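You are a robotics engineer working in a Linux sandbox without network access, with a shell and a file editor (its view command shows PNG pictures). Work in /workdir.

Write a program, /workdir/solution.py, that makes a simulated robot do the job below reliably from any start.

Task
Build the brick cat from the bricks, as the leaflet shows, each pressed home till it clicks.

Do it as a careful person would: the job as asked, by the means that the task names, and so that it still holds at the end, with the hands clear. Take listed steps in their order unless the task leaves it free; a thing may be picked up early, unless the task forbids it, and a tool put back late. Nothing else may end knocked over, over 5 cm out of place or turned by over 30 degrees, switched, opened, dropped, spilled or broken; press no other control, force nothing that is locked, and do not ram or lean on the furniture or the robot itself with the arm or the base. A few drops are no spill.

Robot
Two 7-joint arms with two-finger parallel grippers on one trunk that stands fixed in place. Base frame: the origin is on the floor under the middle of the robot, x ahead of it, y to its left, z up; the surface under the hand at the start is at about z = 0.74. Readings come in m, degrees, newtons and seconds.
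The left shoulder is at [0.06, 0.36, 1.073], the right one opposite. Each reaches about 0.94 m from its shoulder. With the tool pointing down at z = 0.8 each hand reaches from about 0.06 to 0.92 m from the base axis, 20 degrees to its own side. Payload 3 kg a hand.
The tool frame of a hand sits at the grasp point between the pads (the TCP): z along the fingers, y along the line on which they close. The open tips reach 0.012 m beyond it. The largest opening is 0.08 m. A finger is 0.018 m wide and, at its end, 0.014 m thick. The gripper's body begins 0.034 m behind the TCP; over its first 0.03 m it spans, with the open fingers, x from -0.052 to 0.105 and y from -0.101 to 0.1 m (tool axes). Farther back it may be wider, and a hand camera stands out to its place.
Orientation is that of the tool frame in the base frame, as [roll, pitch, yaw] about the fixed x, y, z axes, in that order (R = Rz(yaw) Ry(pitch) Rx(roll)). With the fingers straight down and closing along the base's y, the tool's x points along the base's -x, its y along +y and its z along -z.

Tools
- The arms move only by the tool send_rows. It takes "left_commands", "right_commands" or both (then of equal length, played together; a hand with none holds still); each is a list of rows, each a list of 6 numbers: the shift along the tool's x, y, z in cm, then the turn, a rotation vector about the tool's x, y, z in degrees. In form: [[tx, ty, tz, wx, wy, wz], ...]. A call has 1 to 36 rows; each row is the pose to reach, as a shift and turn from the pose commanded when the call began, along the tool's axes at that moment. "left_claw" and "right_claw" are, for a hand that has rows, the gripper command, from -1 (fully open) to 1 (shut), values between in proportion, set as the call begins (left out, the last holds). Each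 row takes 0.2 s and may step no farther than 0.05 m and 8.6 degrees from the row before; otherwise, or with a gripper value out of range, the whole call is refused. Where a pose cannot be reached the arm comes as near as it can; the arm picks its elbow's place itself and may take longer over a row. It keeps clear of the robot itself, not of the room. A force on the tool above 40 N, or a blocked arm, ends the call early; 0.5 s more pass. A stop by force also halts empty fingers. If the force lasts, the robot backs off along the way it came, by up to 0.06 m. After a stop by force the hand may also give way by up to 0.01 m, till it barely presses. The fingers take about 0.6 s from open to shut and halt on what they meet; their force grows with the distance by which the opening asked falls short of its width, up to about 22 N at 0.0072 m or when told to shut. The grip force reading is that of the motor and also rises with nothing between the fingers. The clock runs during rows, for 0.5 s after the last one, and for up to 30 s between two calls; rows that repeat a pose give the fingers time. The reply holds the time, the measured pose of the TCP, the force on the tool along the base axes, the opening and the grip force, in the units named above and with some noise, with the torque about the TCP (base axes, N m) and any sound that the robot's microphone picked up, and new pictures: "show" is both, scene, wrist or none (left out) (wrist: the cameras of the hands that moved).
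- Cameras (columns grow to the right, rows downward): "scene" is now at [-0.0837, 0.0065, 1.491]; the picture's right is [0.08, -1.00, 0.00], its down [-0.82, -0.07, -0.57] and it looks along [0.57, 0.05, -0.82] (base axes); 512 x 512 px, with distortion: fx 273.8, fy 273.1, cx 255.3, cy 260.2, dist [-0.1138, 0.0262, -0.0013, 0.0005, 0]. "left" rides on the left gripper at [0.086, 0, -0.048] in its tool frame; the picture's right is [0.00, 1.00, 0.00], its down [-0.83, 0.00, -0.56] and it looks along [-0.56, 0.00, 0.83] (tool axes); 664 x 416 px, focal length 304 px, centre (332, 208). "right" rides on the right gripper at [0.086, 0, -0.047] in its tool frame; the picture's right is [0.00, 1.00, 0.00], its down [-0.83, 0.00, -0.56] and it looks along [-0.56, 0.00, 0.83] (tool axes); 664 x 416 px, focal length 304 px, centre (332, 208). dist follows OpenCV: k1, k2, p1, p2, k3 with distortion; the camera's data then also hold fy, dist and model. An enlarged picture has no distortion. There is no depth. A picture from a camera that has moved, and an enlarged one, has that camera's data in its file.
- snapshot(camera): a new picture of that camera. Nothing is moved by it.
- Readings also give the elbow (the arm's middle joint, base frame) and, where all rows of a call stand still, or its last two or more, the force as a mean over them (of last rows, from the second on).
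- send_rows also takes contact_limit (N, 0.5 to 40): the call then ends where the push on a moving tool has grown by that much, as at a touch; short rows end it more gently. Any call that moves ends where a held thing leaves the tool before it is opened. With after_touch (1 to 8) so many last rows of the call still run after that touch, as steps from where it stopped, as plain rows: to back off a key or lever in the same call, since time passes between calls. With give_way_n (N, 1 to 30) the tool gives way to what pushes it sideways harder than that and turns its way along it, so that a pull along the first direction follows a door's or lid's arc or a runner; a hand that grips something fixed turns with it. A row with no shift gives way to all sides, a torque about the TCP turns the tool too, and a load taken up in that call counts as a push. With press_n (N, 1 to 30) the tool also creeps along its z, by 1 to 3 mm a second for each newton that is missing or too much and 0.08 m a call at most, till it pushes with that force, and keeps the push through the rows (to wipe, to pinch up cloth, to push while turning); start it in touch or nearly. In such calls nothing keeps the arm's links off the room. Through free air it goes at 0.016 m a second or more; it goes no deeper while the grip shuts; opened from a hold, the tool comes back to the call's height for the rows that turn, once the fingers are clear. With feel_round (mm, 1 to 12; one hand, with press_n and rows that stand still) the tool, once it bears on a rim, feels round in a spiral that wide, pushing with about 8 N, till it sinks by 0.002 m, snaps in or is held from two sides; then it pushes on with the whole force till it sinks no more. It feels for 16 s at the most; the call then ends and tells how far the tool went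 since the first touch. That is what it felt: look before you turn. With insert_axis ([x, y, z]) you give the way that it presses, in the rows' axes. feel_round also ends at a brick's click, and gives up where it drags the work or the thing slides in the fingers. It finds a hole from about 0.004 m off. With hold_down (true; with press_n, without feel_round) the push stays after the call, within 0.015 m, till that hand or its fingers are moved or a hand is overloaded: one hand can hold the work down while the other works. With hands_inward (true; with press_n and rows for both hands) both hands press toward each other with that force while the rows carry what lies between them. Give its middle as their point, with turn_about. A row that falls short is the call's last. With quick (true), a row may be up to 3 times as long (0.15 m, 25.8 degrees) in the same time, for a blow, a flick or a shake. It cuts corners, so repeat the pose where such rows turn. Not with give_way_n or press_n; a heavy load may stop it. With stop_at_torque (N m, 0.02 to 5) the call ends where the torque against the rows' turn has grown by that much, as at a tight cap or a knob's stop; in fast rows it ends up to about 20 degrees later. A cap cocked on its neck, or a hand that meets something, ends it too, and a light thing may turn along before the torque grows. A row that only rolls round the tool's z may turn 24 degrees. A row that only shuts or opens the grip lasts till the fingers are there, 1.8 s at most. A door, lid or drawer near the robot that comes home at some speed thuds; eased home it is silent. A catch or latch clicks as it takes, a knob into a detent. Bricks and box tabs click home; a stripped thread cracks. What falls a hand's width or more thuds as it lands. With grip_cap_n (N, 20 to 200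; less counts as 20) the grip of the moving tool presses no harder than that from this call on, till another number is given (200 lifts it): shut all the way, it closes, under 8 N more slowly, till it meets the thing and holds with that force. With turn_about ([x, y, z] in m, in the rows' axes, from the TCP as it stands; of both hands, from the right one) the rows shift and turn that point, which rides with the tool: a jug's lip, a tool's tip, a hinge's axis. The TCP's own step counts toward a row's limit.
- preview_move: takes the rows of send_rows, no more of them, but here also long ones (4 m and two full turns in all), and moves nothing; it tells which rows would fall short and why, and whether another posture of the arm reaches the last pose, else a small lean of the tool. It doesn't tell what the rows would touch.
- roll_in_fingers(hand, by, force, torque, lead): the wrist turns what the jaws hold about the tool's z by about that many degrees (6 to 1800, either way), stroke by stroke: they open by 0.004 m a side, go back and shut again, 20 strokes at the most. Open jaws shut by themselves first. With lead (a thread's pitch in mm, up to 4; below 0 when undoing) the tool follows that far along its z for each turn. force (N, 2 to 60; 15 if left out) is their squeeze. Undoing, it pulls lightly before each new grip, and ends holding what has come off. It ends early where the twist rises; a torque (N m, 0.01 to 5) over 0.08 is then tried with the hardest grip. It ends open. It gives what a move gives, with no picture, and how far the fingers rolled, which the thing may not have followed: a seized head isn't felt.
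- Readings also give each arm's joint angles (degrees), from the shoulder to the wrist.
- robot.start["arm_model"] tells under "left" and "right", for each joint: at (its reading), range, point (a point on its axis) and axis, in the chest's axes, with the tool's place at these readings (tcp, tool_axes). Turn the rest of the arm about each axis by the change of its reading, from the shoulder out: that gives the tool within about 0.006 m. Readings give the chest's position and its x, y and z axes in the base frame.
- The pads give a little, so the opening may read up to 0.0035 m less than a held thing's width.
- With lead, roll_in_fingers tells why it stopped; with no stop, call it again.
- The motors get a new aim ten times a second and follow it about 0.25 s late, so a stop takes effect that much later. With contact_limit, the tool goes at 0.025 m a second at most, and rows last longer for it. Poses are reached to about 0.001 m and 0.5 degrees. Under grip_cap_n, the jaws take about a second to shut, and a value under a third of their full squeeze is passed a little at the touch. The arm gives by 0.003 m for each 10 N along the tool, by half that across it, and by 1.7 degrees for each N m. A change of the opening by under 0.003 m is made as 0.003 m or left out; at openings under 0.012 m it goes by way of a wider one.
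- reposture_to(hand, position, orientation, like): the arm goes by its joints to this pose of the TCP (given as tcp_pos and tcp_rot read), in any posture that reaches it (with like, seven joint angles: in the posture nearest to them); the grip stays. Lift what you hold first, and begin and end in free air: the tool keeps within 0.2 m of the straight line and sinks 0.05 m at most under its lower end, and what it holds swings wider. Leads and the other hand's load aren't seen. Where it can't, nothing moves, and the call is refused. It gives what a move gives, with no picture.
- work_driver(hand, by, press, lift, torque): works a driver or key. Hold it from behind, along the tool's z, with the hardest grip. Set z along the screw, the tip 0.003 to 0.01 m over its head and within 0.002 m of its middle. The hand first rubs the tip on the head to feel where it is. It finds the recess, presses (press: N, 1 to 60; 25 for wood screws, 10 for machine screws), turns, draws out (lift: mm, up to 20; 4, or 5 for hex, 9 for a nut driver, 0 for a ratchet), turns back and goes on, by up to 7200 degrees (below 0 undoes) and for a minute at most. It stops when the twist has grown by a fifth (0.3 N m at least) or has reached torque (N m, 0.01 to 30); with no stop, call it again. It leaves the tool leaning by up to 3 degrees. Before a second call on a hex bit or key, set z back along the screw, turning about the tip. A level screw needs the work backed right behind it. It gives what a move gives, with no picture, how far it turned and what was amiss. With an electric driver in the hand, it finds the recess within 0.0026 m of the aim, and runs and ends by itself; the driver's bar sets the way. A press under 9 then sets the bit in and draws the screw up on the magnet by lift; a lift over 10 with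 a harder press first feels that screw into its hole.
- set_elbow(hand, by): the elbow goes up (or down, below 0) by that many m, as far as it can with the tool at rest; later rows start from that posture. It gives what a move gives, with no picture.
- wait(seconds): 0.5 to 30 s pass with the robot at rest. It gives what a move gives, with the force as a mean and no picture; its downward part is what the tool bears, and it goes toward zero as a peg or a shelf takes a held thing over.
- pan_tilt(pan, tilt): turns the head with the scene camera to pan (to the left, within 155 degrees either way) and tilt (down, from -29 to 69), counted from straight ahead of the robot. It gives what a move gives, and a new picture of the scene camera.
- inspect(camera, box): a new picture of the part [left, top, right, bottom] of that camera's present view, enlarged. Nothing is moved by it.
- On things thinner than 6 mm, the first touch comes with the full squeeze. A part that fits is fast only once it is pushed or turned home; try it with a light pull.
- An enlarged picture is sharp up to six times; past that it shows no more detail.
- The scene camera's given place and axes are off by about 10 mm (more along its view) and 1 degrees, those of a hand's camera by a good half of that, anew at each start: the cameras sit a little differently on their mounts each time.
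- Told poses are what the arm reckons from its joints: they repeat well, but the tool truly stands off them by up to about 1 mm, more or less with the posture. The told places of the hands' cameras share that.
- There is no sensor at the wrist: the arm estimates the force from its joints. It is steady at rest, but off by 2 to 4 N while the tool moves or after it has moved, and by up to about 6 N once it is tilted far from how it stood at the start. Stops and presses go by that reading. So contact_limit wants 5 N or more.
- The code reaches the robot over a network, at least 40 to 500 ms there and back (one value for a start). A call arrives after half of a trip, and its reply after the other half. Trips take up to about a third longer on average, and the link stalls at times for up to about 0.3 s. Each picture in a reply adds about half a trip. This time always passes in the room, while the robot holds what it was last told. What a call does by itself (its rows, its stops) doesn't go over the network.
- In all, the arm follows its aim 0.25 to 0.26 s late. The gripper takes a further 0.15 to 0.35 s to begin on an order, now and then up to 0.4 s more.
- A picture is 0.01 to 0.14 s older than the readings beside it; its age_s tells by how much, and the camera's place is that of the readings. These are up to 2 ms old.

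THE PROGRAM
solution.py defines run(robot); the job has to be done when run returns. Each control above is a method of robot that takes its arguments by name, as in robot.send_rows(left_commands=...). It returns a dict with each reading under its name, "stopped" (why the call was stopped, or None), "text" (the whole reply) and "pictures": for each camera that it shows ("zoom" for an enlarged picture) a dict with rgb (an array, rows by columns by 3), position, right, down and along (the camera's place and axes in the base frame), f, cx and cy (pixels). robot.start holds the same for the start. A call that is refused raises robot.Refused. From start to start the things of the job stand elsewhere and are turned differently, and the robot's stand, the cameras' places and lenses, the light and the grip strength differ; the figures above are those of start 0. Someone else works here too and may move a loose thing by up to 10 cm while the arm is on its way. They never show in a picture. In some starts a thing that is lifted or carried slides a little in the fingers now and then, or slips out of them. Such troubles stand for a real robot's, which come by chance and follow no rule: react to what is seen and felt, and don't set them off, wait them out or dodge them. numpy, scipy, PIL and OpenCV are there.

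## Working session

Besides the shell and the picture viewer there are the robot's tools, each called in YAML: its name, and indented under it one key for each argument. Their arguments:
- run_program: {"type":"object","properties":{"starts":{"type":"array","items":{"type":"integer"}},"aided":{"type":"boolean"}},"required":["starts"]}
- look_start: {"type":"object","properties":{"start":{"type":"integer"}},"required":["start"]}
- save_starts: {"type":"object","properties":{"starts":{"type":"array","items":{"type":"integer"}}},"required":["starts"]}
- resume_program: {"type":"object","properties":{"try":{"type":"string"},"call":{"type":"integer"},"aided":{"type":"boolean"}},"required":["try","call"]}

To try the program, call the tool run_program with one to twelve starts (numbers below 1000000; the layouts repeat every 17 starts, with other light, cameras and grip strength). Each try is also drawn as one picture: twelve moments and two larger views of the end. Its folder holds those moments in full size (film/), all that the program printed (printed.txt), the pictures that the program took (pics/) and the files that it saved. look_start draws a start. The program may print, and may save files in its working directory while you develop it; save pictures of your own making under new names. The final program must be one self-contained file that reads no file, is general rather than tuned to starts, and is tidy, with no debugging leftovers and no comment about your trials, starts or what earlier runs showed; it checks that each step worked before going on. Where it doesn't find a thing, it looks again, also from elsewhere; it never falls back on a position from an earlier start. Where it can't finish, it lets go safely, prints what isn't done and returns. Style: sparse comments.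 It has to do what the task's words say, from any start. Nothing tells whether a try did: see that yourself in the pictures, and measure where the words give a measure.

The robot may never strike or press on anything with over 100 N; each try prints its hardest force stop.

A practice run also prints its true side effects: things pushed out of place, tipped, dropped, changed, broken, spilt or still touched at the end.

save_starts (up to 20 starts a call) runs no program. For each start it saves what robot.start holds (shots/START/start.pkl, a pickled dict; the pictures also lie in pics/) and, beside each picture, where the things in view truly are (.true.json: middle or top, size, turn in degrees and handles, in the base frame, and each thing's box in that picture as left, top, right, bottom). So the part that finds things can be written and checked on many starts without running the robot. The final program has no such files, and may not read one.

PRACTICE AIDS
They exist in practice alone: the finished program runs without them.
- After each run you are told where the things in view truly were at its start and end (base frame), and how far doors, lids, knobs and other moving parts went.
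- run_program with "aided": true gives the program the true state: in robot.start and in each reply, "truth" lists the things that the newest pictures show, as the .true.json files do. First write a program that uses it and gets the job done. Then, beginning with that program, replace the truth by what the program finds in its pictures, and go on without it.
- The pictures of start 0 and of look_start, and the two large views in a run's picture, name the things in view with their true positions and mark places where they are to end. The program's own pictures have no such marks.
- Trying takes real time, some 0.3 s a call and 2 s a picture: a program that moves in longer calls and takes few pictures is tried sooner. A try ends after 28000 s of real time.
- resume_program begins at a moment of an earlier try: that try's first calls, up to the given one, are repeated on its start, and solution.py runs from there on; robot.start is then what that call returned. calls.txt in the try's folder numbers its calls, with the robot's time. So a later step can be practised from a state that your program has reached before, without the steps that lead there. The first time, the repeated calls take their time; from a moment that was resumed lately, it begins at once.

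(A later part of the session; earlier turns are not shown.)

```bash
cd /workdir && cat src/d_find.py src/e_arm.py
```

```text
# ---------------------------------------------------------------- finding things

WORK_AREA = ((0.45, 1.02), (-0.5, 0.55))
NOSE_HEADING = -90


@dataclass(eq=False)
class Piece:
    shape: Shape
    pose: np.ndarray
    score: float = 0.0
    weight: float = 0.0
    tone: float = 0.0
    slot: int | None = None

    @property
    def place(self):
        return self.pose[:3, 3]

    @property
    def upright(self):
        return self.pose[2, 2] > 0.995

    def matches(self, other):
        gap = inverse(self.pose) @ other.pose
        return self.shape.mould == other.shape.mould and norm(gap[:3, 3]) < 4 * MM and gap[2, 2] > 0.98 and \
            abs(wrap(yaw_of(gap), self.shape.period)) < 8

    def overlaps(self, other, by=2 * MM):
        return any(a.shape.hull.distance(apply(inverse(a.pose) @ b.pose, b.shape.inner)).min() < -by
                   for a, b in ((self, other), (other, self)))


def colour_masks(view):
    red, green, blue = cv2.GaussianBlur(view.rgb, (0, 0), 1.2).transpose(2, 0, 1)
    total = red + green + blue + 18
    warmth, tint = (red - blue) / total, (green - (red + blue) / 2) / total
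    masks = {"green": tint > 0.11,
             "red": (warmth > 0.17) & (-tint > 0.32 * warmth),
             "orange": (warmth > 0.15) & (-tint <= 0.32 * warmth) & (tint < 0.08),
             "pink": (tint < -0.012) & (warmth <= 0.22) & (-tint > 0.45 * warmth) & (warmth > -0.03) & (total > 150)}
    masks["white"] = ~np.any(list(masks.values()), axis=0) & (warmth > -0.045)
    masks["brown"] = (masks["orange"] & (warmth < 0.5)) | (masks["white"] & (total < 120))
    return masks


def silhouette(view, corners, grow=0):
    mask = np.zeros(view.rgb.shape[:2], np.uint8)
    outline = cv2.convexHull(np.clip(view.project(corners), -3000, 3000).round().astype(np.int32))
    cv2.fillConvexPoly(mask, outline, 1)
    cv2.polylines(mask, [outline], True, int(grow > 0), 2 * int(grow) + 2)
    return mask > 0


def brownness(view, shape, pose):
    """Above zero for a brown part, below for a white one. Glare may whiten a top, so the darker pixels decide."""
    corners = apply(pose, shape.solid.corners)
    inside = silhouette(view, corners)
    if inside.sum() < 10:
        return 0.0
    around = silhouette(view, corners, 0.6 * np.sqrt(inside.sum())) & ~silhouette(view, corners, 2)
    pixels = view.smooth[inside]
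    warmth = np.percentile((pixels[:, 0] - pixels[:, 2]) / (pixels.sum(axis=1) + 18), 85)
    return warmth - 0.09 - 0.17 * np.percentile(pixels.mean(axis=1), 25) / (np.median(view.smooth[around]) + 1)


def has_colour(view, shape, pose):
    inside = silhouette(view, apply(pose, shape.hull.corners))
    if inside.sum() < 20 or view.colours[shape.colour][inside].mean() < 0.25:
        return False
    return shape.colour not in ("white", "brown") or (brownness(view, shape, pose) > 0) == (shape.colour == "brown")


def alone(shape):
    return [(shape, np.eye(4))]


def search(view, body, pose, blockers, stages, deep=0):
    """The best match near the pose. Stages are (mm, step, degrees, step); deep is how far off the camera may be."""
    for far, step, turn, turn_step in stages:
        moves = spread_of((far, step), (far, step), (min(deep, 3 * far), 3 * step), (turn, turn_step))
        ray = pose[:3, 3] - view.camera[:3, 3]
        moves[:, :2] += moves[:, 2:3] * ray[:2] / ray[2]
        poses = slid(pose, moves)
        pose = poses[Sighting(view, body, pose, blockers).scores(poses, 0.7 * step, 200).argmax()]
    return pose


def settle(view, body, pose, blockers=(), stages=((3, 1, 6, 2),)):
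    """Finds a body that stands on the table near the pose. Returns its pose, score and number of edge points."""
    pose = search(view, body, pose, blockers, stages)
    sight, back = Sighting(view, body, pose, blockers), inverse(view.camera)
    x, _ = fit([sight], lambda x: [back @ slid(pose, x[None])[0]], (3, 3, 0.3, 5), (0.8, 0.5, 0.3, 0.3))
    found = slid(pose, x[None])[0]
    return shifted(found, -x[2] * MM * UP), sight.score(found), len(sight.points)


def refine(views, body, pose, blockers, sigmas):
    """Fits all six ways in which a body may be off. Returns its pose and score."""
    sights = [Sighting(view, body, pose, blockers) for view in views]
    backs = [inverse(view.camera) @ pose for view in views]
    x, _ = fit(sights, lambda x: [back @ nudge(x) for back in backs], sigmas)
    return pose @ nudge(x), max(sight.score(pose @ nudge(x)) for sight in sights)


# A held part sits as it was taken, has slid down, or has swung round: a handicap and search stages for each.
SEATINGS = [(0.0, [((1.2, 0.4), (1.2, 0.4), (0, 1))]),
            (0.1, [((1, 0.5), (10, 0.5), (0, 1))]),
            (0.25, [((9, 1), (9, 1), (24, 3)), ((1.2, 0.4), (1.2, 0.4), (3, 1))])]


def find_held(views, piece):
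    """The pose of a held part in the tool frame, and its score."""
    tool, body, across = views[0].tool, alone(piece.shape), np.abs(piece.pose[1, :3])
    found = []
    for handicap, stages in SEATINGS:
        pose = tool @ piece.pose
        for ranges in stages:
            moves = np.array([nudge((x, 0, z, 0, pitch, 0)) for x, z, pitch in spread_of(*ranges)])
            poses = tool @ moves @ inverse(tool) @ pose
            pose = poses[sum(Sighting(view, body, pose).scores(poses, 0.7 * ranges[0][1], 150) for view in views).argmax()]
        for _ in range(2):
            pose, score = refine(views, body, pose, (), np.r_[2 - 1.7 * across, 0.03 + 2 * across * (len(stages) > 1)])
        found.append((inverse(tool) @ pose, score - handicap))
        if score > 0.57:
            break
    return max(found, key=lambda result: result[1])


def in_full_view(view, piece, blockers):
    """Whether the piece's top and a strip round it are to be seen."""
    half = piece.shape.size[:2] / 2 + 6 * MM
    rim = apply(piece.pose, [(i * half[0], j * half[1], z) for i in (-1, 0, 1) for j in (-1, 0, 1)
                             for z in (0, max(piece.shape.top, 12 * MM))])
    return view.inside(view.project(rim)).all() and not view.hidden(rim, ()).any() and \
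        not view.hidden(rim[1::2], blockers).any()


def stud_map(view, z, region, step):
    """How much each point of a level grid looks like the top of a stud."""
    xs, ys = (np.arange(low, high, step) for low, high in region)
    grid = np.stack([*np.meshgrid(xs, ys, indexing="ij"), np.full((len(xs), len(ys)), z)], axis=-1)
    pixels, back = view.project(grid), inverse(view.camera)
    at = np.clip(pixels, 0, view.size - 1).astype(int)
    spread = 0.35 * step * view.focal / max(view.camera[2, 3] - z, 0.05) / 1.2
    busy = cv2.blur(np.abs(view.edge_map(spread)), (7, 7))
    worth = view.inside(pixels) & (busy[at[..., 1], at[..., 0]] > 0.12)
    ring = BROWN_SLOPE.points[:, 2] > BRICK + MM
    points = (BROWN_SLOPE.points[ring] - (*BROWN_SLOPE.studs[0], BROWN_SLOPE.top))
    local = apply(back, grid[worth][:, None] + points).astype(np.float32)
    normals = view.normals(local, (BROWN_SLOPE.ways[ring] @ back[:3, :3].T).astype(np.float32))
    out = np.zeros(grid.shape[:2], np.float32)
    out[worth] = view.support(local, normals, spread).mean(axis=1)
    return out


def peaks(image, size, least, most):
    tops = np.argwhere((image >= cv2.dilate(image, np.ones((size, size)))) & (image > least))
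    return tops[np.argsort(-image[tuple(tops.T)])[:most]]


def stud_guesses(view, shapes, table, region, step=1.25 * MM):
    """Poses at which a shape's pattern of studs fits the picture."""
    maps = {top: cv2.dilate(stud_map(view, table + top, region, step), np.ones((2, 2)))
            for top in {shape.top for shape in shapes}}
    corner = np.array([region[0][0], region[1][0]])
    for shape in shapes:
        studs = maps[shape.top]
        spots = np.argwhere(studs > 0.12)
        if not len(spots):
            continue
        padded = np.pad(studs, 110)
        yaws = np.arange(0, min(shape.period, 180), min(12, 0.12 / norm(shape.size[:2] / 2)))
        best, best_yaw = np.zeros_like(studs), np.zeros_like(studs)
        for yaw in yaws if len(shape.studs) > 1 else [0]:
            offsets = shape.studs - shape.studs.mean(axis=0)
            offsets = np.rint(offsets @ rotation((0, 0, yaw))[:2, :2].T / step).astype(int)
            total = sum(padded[110 + i:110 + i + studs.shape[0], 110 + j:110 + j + studs.shape[1]] for i, j in offsets)
            best_yaw[total > best], best = yaw, np.maximum(best, total)
        colour = cv2.blur(view.colours[shape.colour].astype(np.float32), (15, 15))
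        tops = peaks(best / len(shape.studs), 9, 0.15, 400)
        places = np.c_[corner + (tops - 0.5) * step, np.full(len(tops), table + shape.height)]
        at = np.clip(view.project(places), 0, view.size - 1).astype(int)
        for top, place in itertools.compress(zip(tops, places), colour[at[:, 1], at[:, 0]] > 0.03):
            turns = np.arange(0, 360, 6) if shape.sloped else best_yaw[tuple(top)] + np.array([0, -5, 5, -10, 10])
            yield shape, [flat(*place[:2], table, yaw) @ flat(*-shape.studs.mean(axis=0), 0) for yaw in turns]


def colour_patches(view, colour, z, areas):
    """Rough poses of the patches of a colour at height z whose size in square mm lies within the limits."""
    mask = cv2.morphologyEx(view.colours[colour].astype(np.uint8), cv2.MORPH_OPEN, np.ones((3, 3)))
    mask = cv2.morphologyEx(mask, cv2.MORPH_CLOSE, np.ones((5, 5)))
    for outline in cv2.findContours(mask, cv2.RETR_EXTERNAL, cv2.CHAIN_APPROX_SIMPLE)[0]:
        middle, sides, yaw = cv2.minAreaRect((view.on_level(outline[:, 0], z)[:, :2] / MM).astype(np.float32))
        if areas[0] < sides[0] * sides[1] < areas[1]:
            yield flat(*np.array(middle) * MM, z, yaw + 90 * (sides[0] < sides[1]))


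def on_same_studs(piece, shapes):
    """The other readings of a piece's studs: other parts, or the same one a row further."""
    for shape, turn in itertools.product(shapes, (0, 90, 180, 270)):
        if shape.top == piece.shape.top and len(shape.studs) and turn < shape.period:
            studs = shape.studs @ rotation((0, 0, turn))[:2, :2].T
            shifts, shared = np.unique((piece.shape.studs[:, None] - studs).reshape(-1, 2).round(5) + 0.0,
                                       axis=0, return_counts=True)
            for shift in shifts[shared >= 0.66 * min(len(studs), len(piece.shape.studs))]:
                yield shape, piece.pose @ flat(*shift, 0, turn)


def find_pieces(view, shapes, table, region, known=(), likely=()):
    """All parts of these shapes that stand upright on the table. Known things are (shape, pose)."""
    def is_free(pose):
        inside = all(low < value < high for value, (low, high) in zip(pose[:3, 3], region))
        return inside and not view.hidden(apply(pose, [(0, 0, 5 * MM), (0, 0, 15 * MM)]), known).all()

    def tried(guesses):
        for shape, pose, stages in guesses:
            pose, score, count = settle(view, alone(shape), pose, known, stages)
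            piece = Piece(shape, pose, score, (score - 0.22) * count)
            if score > 0.3 and count > 0.3 * len(shape.points) and not any(piece.overlaps(Piece(*thing)) for thing in known):
                if has_colour(view, shape, pose) or (score > 0.55 and shape is RED_PLATE):
                    yield piece

    rough = [piece for piece in likely if is_free(piece.pose)]
    for shape, poses in stud_guesses(view, [shape for shape in shapes if len(shape.studs)], table, region):
        if is_free(poses[0]):
            sights = [Sighting(view, alone(shape), pose, known) for pose in poses[::10]]
            scores = np.concatenate([sight.scores(poses[10 * i:10 * i + 10], 0.8) for i, sight in enumerate(sights)])
            if scores.max() > 0.15:
                rough.append(Piece(shape, poses[scores.argmax()], scores.max()))
    rough.sort(key=lambda piece: -piece.score)
    guesses = [(shape, piece.pose, ((2, 1, 6, 3),)) for shape in shapes
               for piece in [piece for piece in rough if piece.shape is shape][:12]]
    if PINK_TILE in shapes:
        patches = [shifted(pose, -PLATE * UP) for pose in colour_patches(view, "pink", table + PLATE, (100, 3000))]
        guesses += [(PINK_TILE, pose @ flat(0, 0, 0, turn), ((8, 2, 30, 6), (2, 1, 6, 3)))
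                    for pose in patches if is_free(pose) for turn in (0, 60, 120)]
    found = sift(tried(guesses))
    others = [(shape, pose, ()) for piece in found if piece.upright for shape, pose in on_same_studs(piece, shapes)
              if Sighting(view, alone(shape), pose, known).scores([pose], 0.4)[0] > 0.5 * piece.score]
    others += [(PINK_TILE, piece.pose @ nudge((0, 0, PLATE / MM, 180, 0, 0)), ()) for piece in found if piece.shape is PINK_TILE]
    return sift(found + list(tried(others)))


def sift(pieces):
    """Of pieces that take up the same room, keeps the one with the most evidence."""
    kept = []
    for piece in sorted(pieces, key=lambda piece: -piece.weight):
        if not any(piece.overlaps(other) for other in kept):
            kept.append(piece)
    return kept


def unexplained_places(views, shape, known, table, step=5 * MM):
    """Where the views agree on the shape's colour although nothing known is there, likeliest first."""
    axes = [np.arange(low, high, step) for low, high in (*WORK_AREA, (table + 3 * MM, table + 0.14))]
    grid = np.stack(np.meshgrid(*axes, indexing="ij"), axis=-1).astype(np.float32)
    votes = []
    for view in views:
        marks = np.where(view.colours[shape.colour], 1, -1).astype(np.int8)
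        for other, at in known:
            if other.colour in (None, shape.colour):
                marks[silhouette(view, apply(at, other.hull.corners), 2) & (marks > 0)] = 0
        _, patch, boxes, _ = cv2.connectedComponentsWithStats((marks > 0).astype(np.uint8))
        largest = 2 * norm(shape.size) * view.focal / max(view.camera[2, 3] - table - 0.06, 0.05)
        marks[(marks > 0) & (boxes[patch, 2:4].max(axis=-1) > largest)] = 0
        pixels = view.project(grid)
        at = np.clip(pixels, 0, view.size - 1).astype(int)
        votes.append(marks[at[..., 1], at[..., 0]] * view.inside(pixels))
    open_ = sum(vote > 0 for vote in votes) > 1
    total = np.zeros(open_.shape, np.float32)
    for view, vote in zip(views, votes):
        total[open_] += np.where(vote[open_] < 0, -1.5, vote[open_]) * ~view.hidden(grid[open_], known)
    total = np.maximum(total - 1, 0)
    for _ in range(3):
        peak = grid[np.unravel_index(gaussian_filter(total, 1.5).argmax(), total.shape)]
        near = np.linalg.norm(grid - peak, axis=-1) < 0.5 * norm(shape.size) + step
        if total[near].sum() > 0:
            yield np.average(grid[near], axis=0, weights=total[near])
        total[near] = 0


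def find_fallen(views, shape, place, known, table):
    """The part whose middle is near the place, however it lies; or None."""
    body, room = alone(shape), Room(table, known)
    views = [view for view in views if view.inside(view.project(place), 30) and not view.hidden(place[None], known)[0]]
    views = sorted(views, key=lambda view: norm(view.camera[:3, 3] - place))[:5]

    def best_of(pose, shifts, turns, spread):
        middle = apply(pose, shape.middle)
        poses = np.repeat([frame(middle, rotation(turn)) @ shifted(pose, -middle) for turn in turns], len(shifts), axis=0)
        poses[:, :3, 3] += np.tile(shifts, (len(turns), 1))
        poses[:, 2, 3] = np.maximum(poses[:, 2, 3], table - (poses[:, 2, :3] @ shape.hull.corners.T).min(axis=1))
        sights = [Sighting(view, body, pose) for view in views]
        weights = sum((sight.scores(poses, spread, 60) - 0.1) * len(sight.points) ** 0.5 for sight in sights)
        return weights.max(), poses[weights.argmax()]

    def polished(pose):
        _, pose = best_of(pose, MM * spread_of(*[(3, 1.5)] * 3), np.zeros((1, 3)), 1)
        _, pose = best_of(pose, MM * spread_of(*[(1.2, 1.2)] * 3), spread_of(*[(10, 5)] * 3), 0.8)
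        for _ in range(2):
            pose, _ = refine(views, body, pose, known, (3, 3, 3, 6, 6, 6))
        sights = [Sighting(view, body, pose, known) for view in views]
        counts = np.array([len(sight.points) for sight in sights])
        score = counts @ [sight.scores([pose], 0.4)[0] for sight in sights] / (counts.sum() + 20)
        coloured = counts @ [has_colour(view, shape, pose) for view in views] > 0.6 * counts.sum()
        return Piece(shape, pose, score, (score - 0.2) * counts.sum() * coloured * (room.gap(shape, pose) > -3 * MM))

    if len(views) < 2:
        return None
    faces = [face for face in shape.solid.planes[:, :3] if face[:2].min() > -0.5 or shape.sloped]
    tilts = [(0, 0, 0), (22, 0, 0), (-22, 0, 0), (0, 22, 0), (0, -22, 0)]
    starts = [rotation((0, 0, yaw)) @ rotation(tilt) @ Rotation.align_vectors([-UP], [face])[0].as_matrix()
              for face, tilt, yaw in itertools.product(faces, tilts, range(0, 360, 12))]
    shifts = MM * (spread_of((9, 3), (9, 3), (6, 3)) - (0, 0, 3))
    rough = [best_of(frame(place - axes @ shape.middle, axes), shifts, np.zeros((1, 3)), 2) for axes in starts]
    found = [polished(pose) for _, pose in sorted(rough, key=lambda result: -result[0])[:30]]
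    best = max(found, key=lambda piece: piece.weight)
    half = flat(0, 0, shape.height / 2)
    turns = [np.zeros(3), *(angle * axis for axis in np.eye(3) for angle in (90, 180, 270))]
    found += [polished(best.pose @ half @ frame(axes=rotation(turn)) @ inverse(half)) for turn in turns]
    best = max(found, key=lambda piece: piece.weight)
    if best.upright:
        best.pose = flat(*best.place[:2], best.place[2] if best.place[2] > table + 3 * MM else table, yaw_of(best.pose))
    best.tone = sum(brownness(view, shape, best.pose) for view in views)
    return best if best.weight > 0 and best.score > 0.33 else None


def find_base(view, body, table, blockers=(), deep=0, last=None):
    """The pose of the base plate with what is built on it, wherever it lies in the view; or None."""
    patches = [pose @ flat(0, 0, -PLATE) for pose in colour_patches(view, "green", table + PLATE, (1500, 16000))
               if all(low < value < high for value, (low, high) in zip(pose[:3, 3], WORK_AREA))]
    best, most, heading = None, 0.0, NOSE_HEADING if last is None else yaw_of(last)
    for guess in [last] * (last is not None) + patches:
        pose = search(view, alone(BASE), guess, blockers, ((18, 2, 12, 3), (2, 0.7, 2, 0.7)), deep)
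        for turn, cell in itertools.product((0, 90), spread_of((2, 1), (2, 1), (0, 1))):
            moved = pose @ flat(*cell * PITCH, turn + 180 * (abs(wrap(yaw_of(pose) + turn - heading)) > 90))
            sight = Sighting(view, body, moved, blockers)
            score = sight.scores([moved], 0.5)[0]
            if score > 0.33 and len(sight.points) > 300 and (weight := (score - 0.25) * len(sight.points)) > most:
                best, most = moved, weight
    return best


def find_leaflet(views, table):
    """The pose of the leaflet, which faces the robot from behind the bricks, and how well it fits."""
    pose = flat(0.94, 0, table, -90)
    for far, wide, step, turn, turn_step in ((180, 280, 10, 36, 3), (12, 12, 3, 3, 1), (3, 3, 1, 1, 0.5)):
        poses = slid(pose, spread_of((far, step), (wide, step), (0, 1), (turn, turn_step)))
        scores = 0
        for view in views:
            sight = Sighting(view, alone(LEAFLET), pose)
            sight.points, sight.ways = LEAFLET.points, LEAFLET.ways
            sight.scale = view.focal * MM / norm(pose[:3, 3] - view.camera[:3, 3])
            scores = scores + sight.scores(poses, 0.6 * step, 130 if step > 5 else None) / len(views)
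        pose = poses[scores.argmax()]
    return pose, float(scores.max())


# ---------------------------------------------------------------- arms

class Trouble(Exception):
    """A step went otherwise than planned."""


ARM_SPAN, WRIST_OFFSET, WRIST_LENGTH, WRIST_TURN = 0.712, 0.088, 0.207, 156
FULL_OPENING = 0.08
LIGHT_PUSH = 3.2


class Arm:
    def __init__(self, robot, name):
        self.robot, self.name, self.side = robot, name, SIDE[name]
        self.shoulder = np.array(robot.start["chest position"]) + (0.06, 0.36 * self.side, 0)
        self.home = frame((0.46, 0.36 * self.side, 0.98), tool_axes(0))
        self.clicks = 0
        self.read(robot.start)
        self.mount = inverse(self.tool) @ told_camera(robot.snapshot(camera=name)["pictures"][name])
        self.held = self.taken = self.lost_at = None
        self.width = 0.0

    def read(self, reply):
        axes = Rotation.from_euler("xyz", reply[f"{self.name}_tcp_rot"], degrees=True).as_matrix()
        self.tool = frame(reply[f"{self.name}_tcp_pos"], axes)
        self.opening = reply[f"{self.name}_opening"]
        self.force = np.array(reply[f"{self.name}_wrist_force"])
        return self.listen(reply)

    def listen(self, reply):
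        """Counts the joints that have clicked, less those that have popped open again."""
        sounds = str(reply.get("heard", ""))
        self.clicks += sounds.count("click") - sounds.count("pop")
        return reply

    def bearing(self, place):
        return np.degrees(np.arctan2(*(place - self.shoulder)[1::-1]))

    def coordinates(self, pose):
        """Place, tilt and heading, the heading counted so that the wrist never winds past its stop."""
        axis = np.cross(-UP, pose[:3, 2])
        tilt = axis * np.degrees(np.arctan2(norm(axis), -pose[2, 2])) / max(norm(axis), 1e-12)
        middle = self.bearing(pose[:3, 3]) - 45 * self.side
        heading = yaw_of(rotation(-tilt) @ pose[:3, :3] @ tool_axes(0))
        return np.r_[pose[:3, 3], tilt[:2], middle + wrap(heading - middle)]

    def between(self, start, end, step=0.04, turn=8.0):
        a, b = self.coordinates(start), self.coordinates(end)
        count = max(1, int(np.ceil(max(norm((b - a)[:3]) / step, norm((b - a)[3:]) / turn))))
        return [frame(c[:3], rotation((c[3], c[4], 0)) @ tool_axes(c[5])) for c in np.linspace(a, b, count + 1)[1:]]

    def slack(self, pose):
        """How much farther the arm could stretch at this pose; below zero if the pose is out of reach."""
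        if abs(self.coordinates(pose)[5] - self.bearing(pose[:3, 3]) + 45 * self.side) > WRIST_TURN:
            return -1.0
        shoulder = apply(inverse(pose), self.shoulder)
        return ARM_SPAN - np.hypot(norm(shoulder[:2]) - WRIST_OFFSET, shoulder[2] + WRIST_LENGTH)

    def send(self, rows, opening=None, **options):
        if opening is not None:
            options[f"{self.name}_claw"] = float(np.clip(1 - 2 * opening / FULL_OPENING, -1, 1))
        rows = [[float(value) for value in row] for row in rows]
        reply = self.read(self.robot.send_rows(**{f"{self.name}_commands": rows}, **options))
        if self.held and self.opening < 0.6 * self.width:
            shape, self.held, self.lost_at = self.held.shape, None, self.tool[:3, 3]
            raise Trouble(f"the {shape.name} slipped out of the fingers")
        return reply

    def move(self, *way, step=0.04, hold=1, **options):
        """Goes through the poses in straight legs. Returns whether it was not stopped."""
        poses = [pose for leg in itertools.pairwise((self.tool, *way)) for pose in self.between(*leg, step)]
        for first in range(0, len(poses), 32):
            steps = inverse(self.tool) @ np.array(poses[first:first + 32])
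            rows = [np.r_[100 * pose[:3, 3], turn_of(pose)] for pose in steps]
            if self.send(rows + rows[-1:] * hold, **options)["stopped"]:
                return False
        return True

    def go(self, *way, **options):
        if not self.move(*way, **options) or norm((self.tool - way[-1])[:3, 3]) > 6 * MM:
            raise Trouble(f"the {self.name} hand was held up on its way")

    def hover(self, pose):
        """Comes down to a pose close by, and once more if it lands too far aside."""
        for _ in range(2):
            stopped = not self.move(raised(pose, 3 * MM), pose, step=0.003, hold=2, contact_limit=6)
            if stopped or np.abs(self.tool - pose)[:2, 3].max() < 0.7 * MM:
                return

    def push(self, force, slant=0.0, rows=np.zeros((8, 6))):
        """Presses down. The arm gives outward under load, so a hard push is slanted inward."""
        way = self.tool[:3, :3].T @ rotation((0, 0, self.bearing(self.tool[:3, 3]))) @ (-slant, 0, -1)
        self.send(rows, press_n=force, insert_axis=(way / norm(way)).tolist())

    def feel(self, radius):
        """Slides round a circle, too lightly to drag what lies below."""
        angles = np.linspace(0, 2.25 * np.pi, round(14 * radius / MM))
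        rows = np.zeros((len(angles) + 4, 6))
        rows[2:-2, :2] = 100 * radius * np.c_[np.cos(angles), np.sin(angles)]
        self.push(LIGHT_PUSH, rows=rows)

    def rock(self, force):
        """Tilts the held part a little each way while pressing, until it clicks."""
        before, last = self.clicks, np.zeros(2)
        for tilt in np.array([(0.6, 0), (-0.6, 0), (0, 1), (0, -1), (1.2, 0), (-1.2, 0), (0, 0)]):
            self.send([np.r_[0, 0, 0, tilt - last, 0]] * 4, press_n=force, turn_about=self.held.place.tolist())
            last = tilt
            if self.clicks > before:
                return

    def set_opening(self, opening):
        self.send(np.zeros((3, 6)), opening)

    def look(self):
        picture = self.listen(self.robot.snapshot(camera=self.name))["pictures"][self.name]
        return View(picture, self.tool, self.mount, self.opening)

    def zoom(self, view, points):
        """An enlarged picture of the part of the present view that shows these points."""
        pixels = np.clip(view.project(points), 0, view.size)
        low, high = pixels.min(axis=0), pixels.max(axis=0)
        half = view.size * np.clip(((high - low) / view.size).max(), 0.17, 1) / 2
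        middle = np.clip((low + high) / 2, half, view.size - half)
        reply = self.robot.inspect(camera=self.name, box=[round(edge) for edge in np.r_[middle - half, middle + half]])
        return View(self.listen(reply)["pictures"]["zoom"], self.tool, self.mount, self.opening)

    def facing(self, point, heading, lean, distance):
        """The tool pose that has the point in the middle of the picture."""
        axes = tool_axes(heading, lean)
        return frame(point - axes @ apply(self.mount, (0, 0, distance)), axes)
```

```bash
cd /workdir && cat src/f_plan.py src/g_table.py
```

```text
# ---------------------------------------------------------------- planning grips

GAPE, RELEASE = 10 * MM, 6 * MM
LEANS = (-60, -52, -44, -34, -22, -10, 0, 10, 16, 21)


class Room:
    """What stands on the table, as points for a hand to keep clear of. Things are (shape, pose)."""

    def __init__(self, table, things):
        self.table = table
        self.points = np.vstack([np.zeros((0, 3))] + [apply(at, shape.skin) for shape, at in things])

    def near(self, pose, radius):
        return apply(inverse(pose), self.points[((self.points[:, :2] - pose[:2, 3]) ** 2).sum(axis=1) < radius ** 2])

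    def clearance(self, tool, opening, load=None):
        """The gap round the fingers and their load; the hand's body is given 5 mm more."""
        points = self.near(tool, 0.2)
        body = min(min(solid.distance(points).min(initial=1), apply(tool, solid.corners)[:, 2].min() - self.table)
                   for solid in HAND)
        points = points[np.abs(points).max(axis=1) < 0.08]
        gaps = [solid.distance(points).min(initial=1) for solid in finger_solids(opening)]
        if load:
            gaps.append(load.shape.hull.distance(apply(inverse(load.pose), points)).min(initial=1))
        return min(body - 5 * MM, *gaps)

    def gap(self, shape, pose):
        return shape.hull.distance(self.near(pose, 0.13)).min(initial=1)


@dataclass(eq=False)
class Grip:
    """The tool's pose in a part's frame before the fingers close, and once the part has turned to fit them."""
    tool: np.ndarray
    closed: np.ndarray
    width: float
    opening: float
    cost: float


def make_grip(shape, heading, offset, tips, pitch=0, roll=0, twist=0):
    along, across = shape.size[:2][::-1 if heading % 180 else 1]
    opening = across + GAPE if not twist else (across + GAPE + 0.018 * np.sin(np.radians(abs(twist)))) / np.cos(np.radians(twist))
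    axes = tool_axes(twist, pitch) @ rotation((roll, 0, 0))
    below = depth(finger_solids(min(opening, FULL_OPENING)), axes)
    place = (offset - 5 * MM * np.cos(np.radians(heading)) * shape.sloped, 0, tips + below)
    tool, closed = (flat(0, 0, 0, heading) @ frame(place, each) for each in (axes, tool_axes(0, pitch)))
    pads = apply(tool, [(0, side * across / 2, TIP) for side in (-1, 1)])[:, 2].max()
    if opening <= FULL_OPENING and abs(place[0]) <= along / 2 - 3 * MM - abs(twist) * 0.3 * MM and pads < 0.8 * shape.height:
        cost = abs(offset) / (4 * MM) + tips / (5 * MM) + across / 0.05 + 0.3 * abs(pitch) + 0.8 * abs(roll) + 0.3 * abs(twist)
        return Grip(tool, closed, across, opening, cost)


@functools.cache
def grips(shape, slanted=False):
    """The ways to hold a part, best first. Slanted ones reach farther but only serve to shift it."""
    headings = (0, 180) if shape.sloped else (0, 90, 180, 270)
    tips = (1 * MM,) if shape.height < BRICK else (3 * MM,) if slanted else (3 * MM, 8 * MM)
    offsets = MM * (spread_of((48, 6 if shape.size[0] < 0.05 else 12)) if slanted else spread_of((8, 4)))[:, 0]
    slants = [(0, -8, 8, -15, 15, -22, -28), (0, -7, 7, -13, 13), (0, -20, 20, -42, 42)] * slanted
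    made = (make_grip(shape, *choice) for choice in itertools.product(headings, offsets, tips, *slants))
    return sorted(filter(None, made), key=lambda grip: grip.cost)


def strain(arm, room, tool, opening):
    """How awkward a pose is for the arm: infinite if it is out of reach or the hand would touch something."""
    slack = arm.slack(tool)
    outward = tool[:3, 2] @ rotation((0, 0, arm.bearing(tool[:3, 3])))[:, 0]
    wrist = tool[2, 3] - WRIST_LENGTH * tool[2, 2] - WRIST_OFFSET * outward - room.table
    if slack < 0 or wrist < 0.1 or (gap := room.clearance(tool, opening)) < 1.2 * MM:
        return np.inf
    off_side = max(0, -arm.side * tool[1, 3]) / 0.05
    return 4 * max(0, 1 - slack / 0.025) + 6 * max(0, 1 - gap / (5 * MM)) + off_side


@dataclass(eq=False)
class Plan:
    cost: float
    arm: Arm
    grip: Grip
    goal: np.ndarray


def plan_move(arms, piece, goals, room, slanted=False):
    """The best hand, grip and goal for taking a piece to one of the goals; or None."""
    best = Plan(np.inf, None, None, None)
    for grip, arm in itertools.product(grips(piece.shape, slanted), arms):
        if grip.cost >= best.cost:
            break
        pick = piece.pose @ grip.tool
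        cost = grip.cost + strain(arm, room, pick, grip.opening)
        for goal in goals if cost < best.cost else ():
            put = goal @ grip.closed
            swing = abs(arm.coordinates(put)[5] - arm.coordinates(pick)[5]) / 120
            total = cost + swing + norm((put - pick)[:3, 3]) / 0.2 + strain(arm, room, put, grip.width + RELEASE)
            if total < best.cost:
                best = Plan(total, arm, grip, goal)
    return best if best.arm else None


def depth(solids, axes):
    """How far below its origin a body reaches when it is turned to these axes."""
    return -min((solid.corners @ axes[2]).min() for solid in solids)


def squared(shape, held):
    """A part's pose in the tool frame once the jaws have centred it and turned it to lie flat against them."""
    across = held[:3, np.abs(held[1, :3]).argmax()]
    axes = Rotation.align_vectors([(0, np.sign(across[1]), 0)], [across])[0].as_matrix() @ held[:3, :3]
    return frame(apply(held, shape.middle) * (1, 0, 1) - axes @ shape.middle, axes)


def odd_grips(piece, table):
    """The ways to take a fallen part, across any of its axes that lies about level."""
    shape, middle = piece.shape, apply(piece.pose, piece.shape.middle)
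    for axis, width in enumerate(np.r_[shape.size[:2], shape.top]):
        across, through = piece.pose[:3, axis], (width / 2 - MM) * np.eye(3)[axis]
        opening = np.ptp(shape.hull.corners @ piece.pose[:2, :3].T @ across[:2]) / norm(across[:2] + 1e-9) + 1.4 * GAPE
        if abs(across[2]) > 0.45 or opening > FULL_OPENING:
            continue
        faces = shape.middle + MM * np.insert(spread_of((48, 2), (48, 2)), axis, 0, axis=1)
        body = shape.hull if axis == 2 else shape.solid
        faces = apply(piece.pose, faces[np.maximum(body.distance(faces + through), body.distance(faces - through)) < 0])
        heading = np.degrees(np.arctan2(across[1], across[0]))
        for turn, lean, along, rise in itertools.product((90, -90), LEANS[2:], range(-24, 25, 6), range(0, 25, 4)):
            axes = tool_axes(heading + turn, lean)
            place = middle + MM * along * rotation((0, 0, heading + turn))[:, 0]
            place[2] = max(place[2], table + MM + depth(finger_solids(opening), axes)) + rise * MM
            tool = frame(place, axes)
            pad = (np.abs(apply(inverse(tool), faces)[:, ::2] - (0, 2.5 * MM)) < 9 * MM).all(axis=1).sum()
            if pad >= 7:
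                cost = 40 / pad + abs(along) / 8 + abs(lean) / 40 + 6 * abs(across[2]) + 3 * (axis == 2)
                yield Grip(*[inverse(piece.pose) @ tool] * 2, width, opening, cost)


def best_release(load):
    """The lean and height of the tool from which its load best comes to rest upright, and how poor that is."""
    def release(lean):
        tool = tool_axes(0, lean)
        axes = tool @ load.pose[:3, :3]
        touch = depth([load.shape.hull], axes) - tool[2] @ load.place
        height = max(touch, depth(HAND, tool) + 8 * MM, depth(finger_solids(FULL_OPENING), tool) + MM)
        odds = (axes[2] / np.r_[load.shape.size[:2], load.shape.top]) ** 4
        turns_left = odds @ (1.25, 1, 2 * (axes[2, 2] < 0)) / odds.sum()
        return 20 * turns_left - 3 * axes[2, 2] + (height - touch) / (8 * MM) + abs(lean) / 40, lean, height

    return min(map(release, LEANS))


def plan_release(arm, load, places, room, start):
    """The tool pose at which to let go of a load that is not upright, or None."""
    _, lean, height = best_release(load)
    for place in places:
        tools = [frame((*place, room.table + height), tool_axes(heading, lean)) for heading in range(0, 360, 30)]
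        costs = [strain(arm, room, tool, FULL_OPENING) + norm((arm.coordinates(tool) - arm.coordinates(start))[3:]) / 100
                 for tool in tools]
        if min(costs) < 4:
            return tools[np.argmin(costs)]


def plan_turn(arms, piece, places, room):
    """The best hand, grip and final pose for bringing a fallen part into the open and toward upright; or None."""
    options = []
    for grip in odd_grips(piece, room.table):
        load = Piece(piece.shape, squared(piece.shape, inverse(grip.tool)))
        options.append((grip.cost + best_release(load)[0], grip, load))
    best = Plan(np.inf, None, None, None)
    for (least, grip, load), arm in itertools.product(sorted(options, key=lambda option: option[0]), arms):
        pick = piece.pose @ grip.tool
        if least < best.cost and (cost := least + strain(arm, room, pick, grip.opening)) < best.cost:
            if room.clearance(backed(pick, 0.04), grip.opening) > 2 * MM:
                if (tool := plan_release(arm, load, places, room, pick)) is not None:
                    best = Plan(cost, arm, grip, tool)
    return best if best.arm else None


def turns_of(shape, pose):
    return [pose @ flat(0, 0, 0, turn) for turn in range(0, 360, shape.period)]


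# ---------------------------------------------------------------- keeping track of the table

TABLE_HEIGHT = 0.74
# Lookouts are camera places with the tool's heading and lean; y and heading are mirrored for the right hand.
LOOKOUTS = [(0.59, 0.17, 1.0, 0, -14), (0.69, 0.2, 1.0, 0, -8), (0.66, 0.04, 0.96, 0, -8), (0.6, 0.33, 0.96, 0, -12),
            (0.72, 0.3, 0.94, 0, 0), (0.54, 0.06, 0.96, 0, -14), (0.68, 0.24, 0.98, -70, -10), (0.66, 0.06, 1.0, 60, -10)]
STANCES = [(0, -20), (70, 0), (-70, 0), (-135, -5), (135, -5), (0, 10)]
CALIBRATION_VIEWS = [(40, 0, 0.17), (-25, 20, 0.2), (-90, 0, 0.15), (-140, 0, 0.17)]


def fit_mount(cameras, plates, table, table_sigma):
    """The camera's offset from its told mount that makes all views of the plate agree."""
    rough = cameras[0] @ plates[0]

    def plate(x):
        return flat(*rough[:2, 3] + x[6:8] * MM, table + x[8] * MM, yaw_of(rough) + x[9])

    def misfits(x):
        gaps = [inverse(plate(x)) @ camera @ nudge(x[:6]) @ seen for camera, seen in zip(cameras, plates)]
        return np.r_[np.ravel([np.r_[gap[:3, 3] / MM / 0.4, turn_of(gap) / 0.15] for gap in gaps]),
                     x[:3] / 10, x[3:6], x[8] / table_sigma]

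    result = least_squares(misfits, np.zeros(10))
    return nudge(result.x[:6]), plate(result.x), np.abs(result.fun).max()


class Bench:
    """The table as far as it is known, and the arms' ways over it."""

    def __init__(self, robot):
        self.arms = [Arm(robot, name) for name in SIDE]
        self.table = TABLE_HEIGHT
        self.base = self.leaflet = None
        self.calibrated = False
        self.done = 0
        self.loose = []

    def cat(self, steps=None):
        return alone(BASE) + CAT[:self.done if steps is None else steps]

    def fixtures(self, base=None, steps=None):
        base = self.base if base is None else base
        built = [(shape, base @ at) for shape, at in self.cat(steps)] if base is not None else []
        return built + [(LEAFLET, self.leaflet)] * (self.leaflet is not None)

    def things(self, but=None):
        fixtures = [thing for slot, thing in enumerate(self.fixtures()) if not but or slot != but.slot]
        return fixtures + [(piece.shape, piece.pose) for piece in self.loose if piece is not but]

    def room(self, but=None):
        return Room(self.table, self.things(but))

    def travel(self, arm, goal, opening=None):
        """Takes a hand and its load to the goal by the lowest clear way; the other hand makes room first."""
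        for other in self.arms:
            if other is not arm and goal is not arm.home and norm(other.tool[:3, 3] - other.home[:3, 3]) > 0.02:
                self.travel(other, other.home)
        room, width = self.room(), max(opening or 0, arm.opening)
        ends = [arm.tool, goal]
        least = min(0, *map(arm.slack, ends)) - 3 * MM
        for rise, back in sorted(itertools.product(np.arange(0, 0.2, 0.015), (0, 0.06)), key=sum):
            height = min(max(end[2, 3] for end in ends), self.table + 0.2) + rise
            high = [raised(end, max(0, height - end[2, 3])) for end in ends]
            if back:
                high[1:1] = [shifted(end, (-back, 0, 0)) for end in high]
            poses = [high[0]] + [pose for leg in itertools.pairwise(high) for pose in arm.between(*leg, 0.015, 6)]
            if all(arm.slack(pose) > least and room.clearance(pose, width, arm.held) > 8 * MM for pose in poses):
                way = [pose for last, pose in itertools.pairwise([arm.tool, *high, goal]) if not np.allclose(last, pose)]
                return arm.go(*way or [goal], step=0.03 if arm.held else 0.04, opening=opening)
        raise Trouble("there is no clear way for the hand")

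    def lookouts(self, count=None):
        """Takes the hands to their lookouts in turn, the two main ones of each first."""
        turns = [(arm, lookout) for part in (LOOKOUTS[:2], LOOKOUTS[2:count]) for arm in self.arms for lookout in part]
        for arm, (x, y, z, heading, lean) in turns:
            pose = arm.facing(np.array([x, y * arm.side, z]), heading * arm.side, lean, 0)
            if arm.slack(pose) > 0 and self.room().clearance(pose, FULL_OPENING) > 0.015:
                self.travel(arm, pose, FULL_OPENING)
                yield arm, arm.look()

    def look_round(self, place):
        """Takes a hand to look at a place from each side that it can get to."""
        room, arms = self.room(), sorted(self.arms, key=lambda arm: -arm.side * place[1])
        for heading, lean in STANCES:
            for arm, distance in itertools.product(arms, (0.18, 0.21, 0.24, 0.27, 0.3)):
                pose = arm.facing(place, heading, lean, distance)
                if arm.slack(pose) > 0.01 and room.clearance(pose, FULL_OPENING) > 0.045:
                    self.travel(arm, pose, FULL_OPENING)
                    yield arm, arm.look()
                    break

    def get_bearings(self):
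        """Finds the leaflet and the base plate roughly, then measures how the cameras really sit."""
        views = []
        for arm in self.arms:
            self.travel(arm, arm.facing(np.array([0.55, 0.12 * arm.side, 1.04]), 0, 0, 0), FULL_OPENING)
            views.append(arm.look())
        self.leaflet = find_leaflet(views, self.table)[0]
        for view in itertools.chain(views, (view for _, view in self.lookouts())):
            if (pose := find_base(view, self.cat(), self.table, deep=18)) is not None:
                self.base = flat(*pose[:2, 3], self.table, yaw_of(pose))
                break
        else:
            raise Trouble("the base plate is not to be seen")
        for arm, table_sigma in zip(self.arms[::-1], (4, 1)):
            self.calibrate(arm, table_sigma)
        for arm, view in zip(self.arms, views):
            view.camera = view.tool @ arm.mount
        self.leaflet = find_leaflet(views, self.table)[0]
        self.calibrated = True

    def calibrate(self, arm, table_sigma):
        for attempt in range(3):
            cameras, plates = [], []
            for heading, lean, distance in CALIBRATION_VIEWS:
                for nearer in np.arange(0.01, 0.1, 0.015):
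                    aim = self.base[:3, 3] - nearer * rotation((0, 0, arm.bearing(self.base[:3, 3])))[:, 0]
                    pose = arm.facing(aim, (heading + 10 * attempt) * arm.side, lean, distance)
                    if arm.slack(pose) > 15 * MM and self.room().clearance(pose, FULL_OPENING) > 0.025:
                        break
                else:
                    continue
                self.travel(arm, pose)
                view = arm.look()
                if (plate := find_base(view, self.cat(), self.table, deep=18, last=self.base)) is not None:
                    plate, _ = refine([view], self.cat(), plate, (), (5, 5, 5, 2, 2, 2))
                    self.base = flat(*plate[:2, 3], self.table, yaw_of(plate))
                    cameras.append(view.camera)
                    plates.append(inverse(view.camera) @ plate)
            if len(plates) > 2:
                offset, plate, misfit = fit_mount(cameras, plates, self.table, table_sigma)
                if misfit < 4:
                    arm.mount, self.base, self.table = arm.mount @ offset, plate, plate[2, 3]
                    return
        raise Trouble(f"the {arm.name} camera's views of the base plate do not agree")

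    def wanted(self):
        return [shape for shape, _ in CAT[self.done:]]

    def missing(self):
        return [shape for shape in set(self.wanted())
                if sum(piece.shape is shape for piece in self.loose) < self.wanted().count(shape)]

    def take_stock(self, arm, view, region=WORK_AREA):
        """Brings the list of loose parts up to date with a view; what is new is checked on an enlarged picture."""
        def is_new(piece):
            return not any(piece.matches(other) for other in self.loose)

        fixtures, shapes = self.fixtures(), [shape for shape in LOOSE_SHAPES if shape in self.wanted()]
        for piece in [piece for piece in self.loose if in_full_view(view, piece, fixtures)]:
            piece.pose, score, _ = settle(view, alone(piece.shape), piece.pose, self.things(piece))
            if score < 0.27:
                self.loose.remove(piece)
            elif piece.shape in TWINS.values():
                piece.tone += brownness(view, piece.shape, piece.pose)
                piece.shape = TWINS[piece.tone > 0]
        for piece in find_pieces(view, shapes, self.table, region, fixtures, self.loose):
            if in_full_view(view, piece, fixtures) and is_new(piece):
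                reach = piece.shape.size[:2].max() / 2 + 0.025
                close = arm.zoom(view, piece.place + spread_of((reach, reach), (reach, reach), (0, 1)) + 0.01 * UP)
                around = [(middle - reach, middle + reach) for middle in piece.place[:2]]
                for found in find_pieces(close, shapes, self.table, around, fixtures, [piece] + self.loose):
                    if found.overlaps(piece) and found.score > 0.45 and is_new(found):
                        found.tone = brownness(close, found.shape, found.pose)
                        self.loose = [other for other in self.loose if not other.overlaps(found)] + [found]

    def find_dropped(self, views):
        """Looks closely at what has the colour of a missing part, which may lie any way up or on the cat."""
        for shape in self.missing():
            for place in unexplained_places(views, shape, self.things(), self.table):
                around = place + (0.5 * norm(shape.size) + 0.025) * spread_of(*[(1, 1)] * 3) / 1.4
                close = [arm.zoom(view, around) for arm, view in self.look_round(place)]
                if piece := find_fallen(close, shape, place, self.things(), self.table):
                    self.loose.append(piece)
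                    break

    def survey(self):
        """Looks over the table until every part that is still wanted has been seen, first where one was lost."""
        views = []
        for arm in self.arms:
            if arm.lost_at is not None:
                place, arm.lost_at = np.r_[arm.lost_at[:2], self.table + 0.02], None
                views += [view for _, view in self.look_round(place)]
                self.find_dropped(views)
        if self.missing():
            for arm, view in itertools.chain(self.lookouts(), self.look_round(self.base[:3, 3])):
                views.append(view)
                self.take_stock(arm, view)
                if not self.missing():
                    return
            self.find_dropped(views)
```

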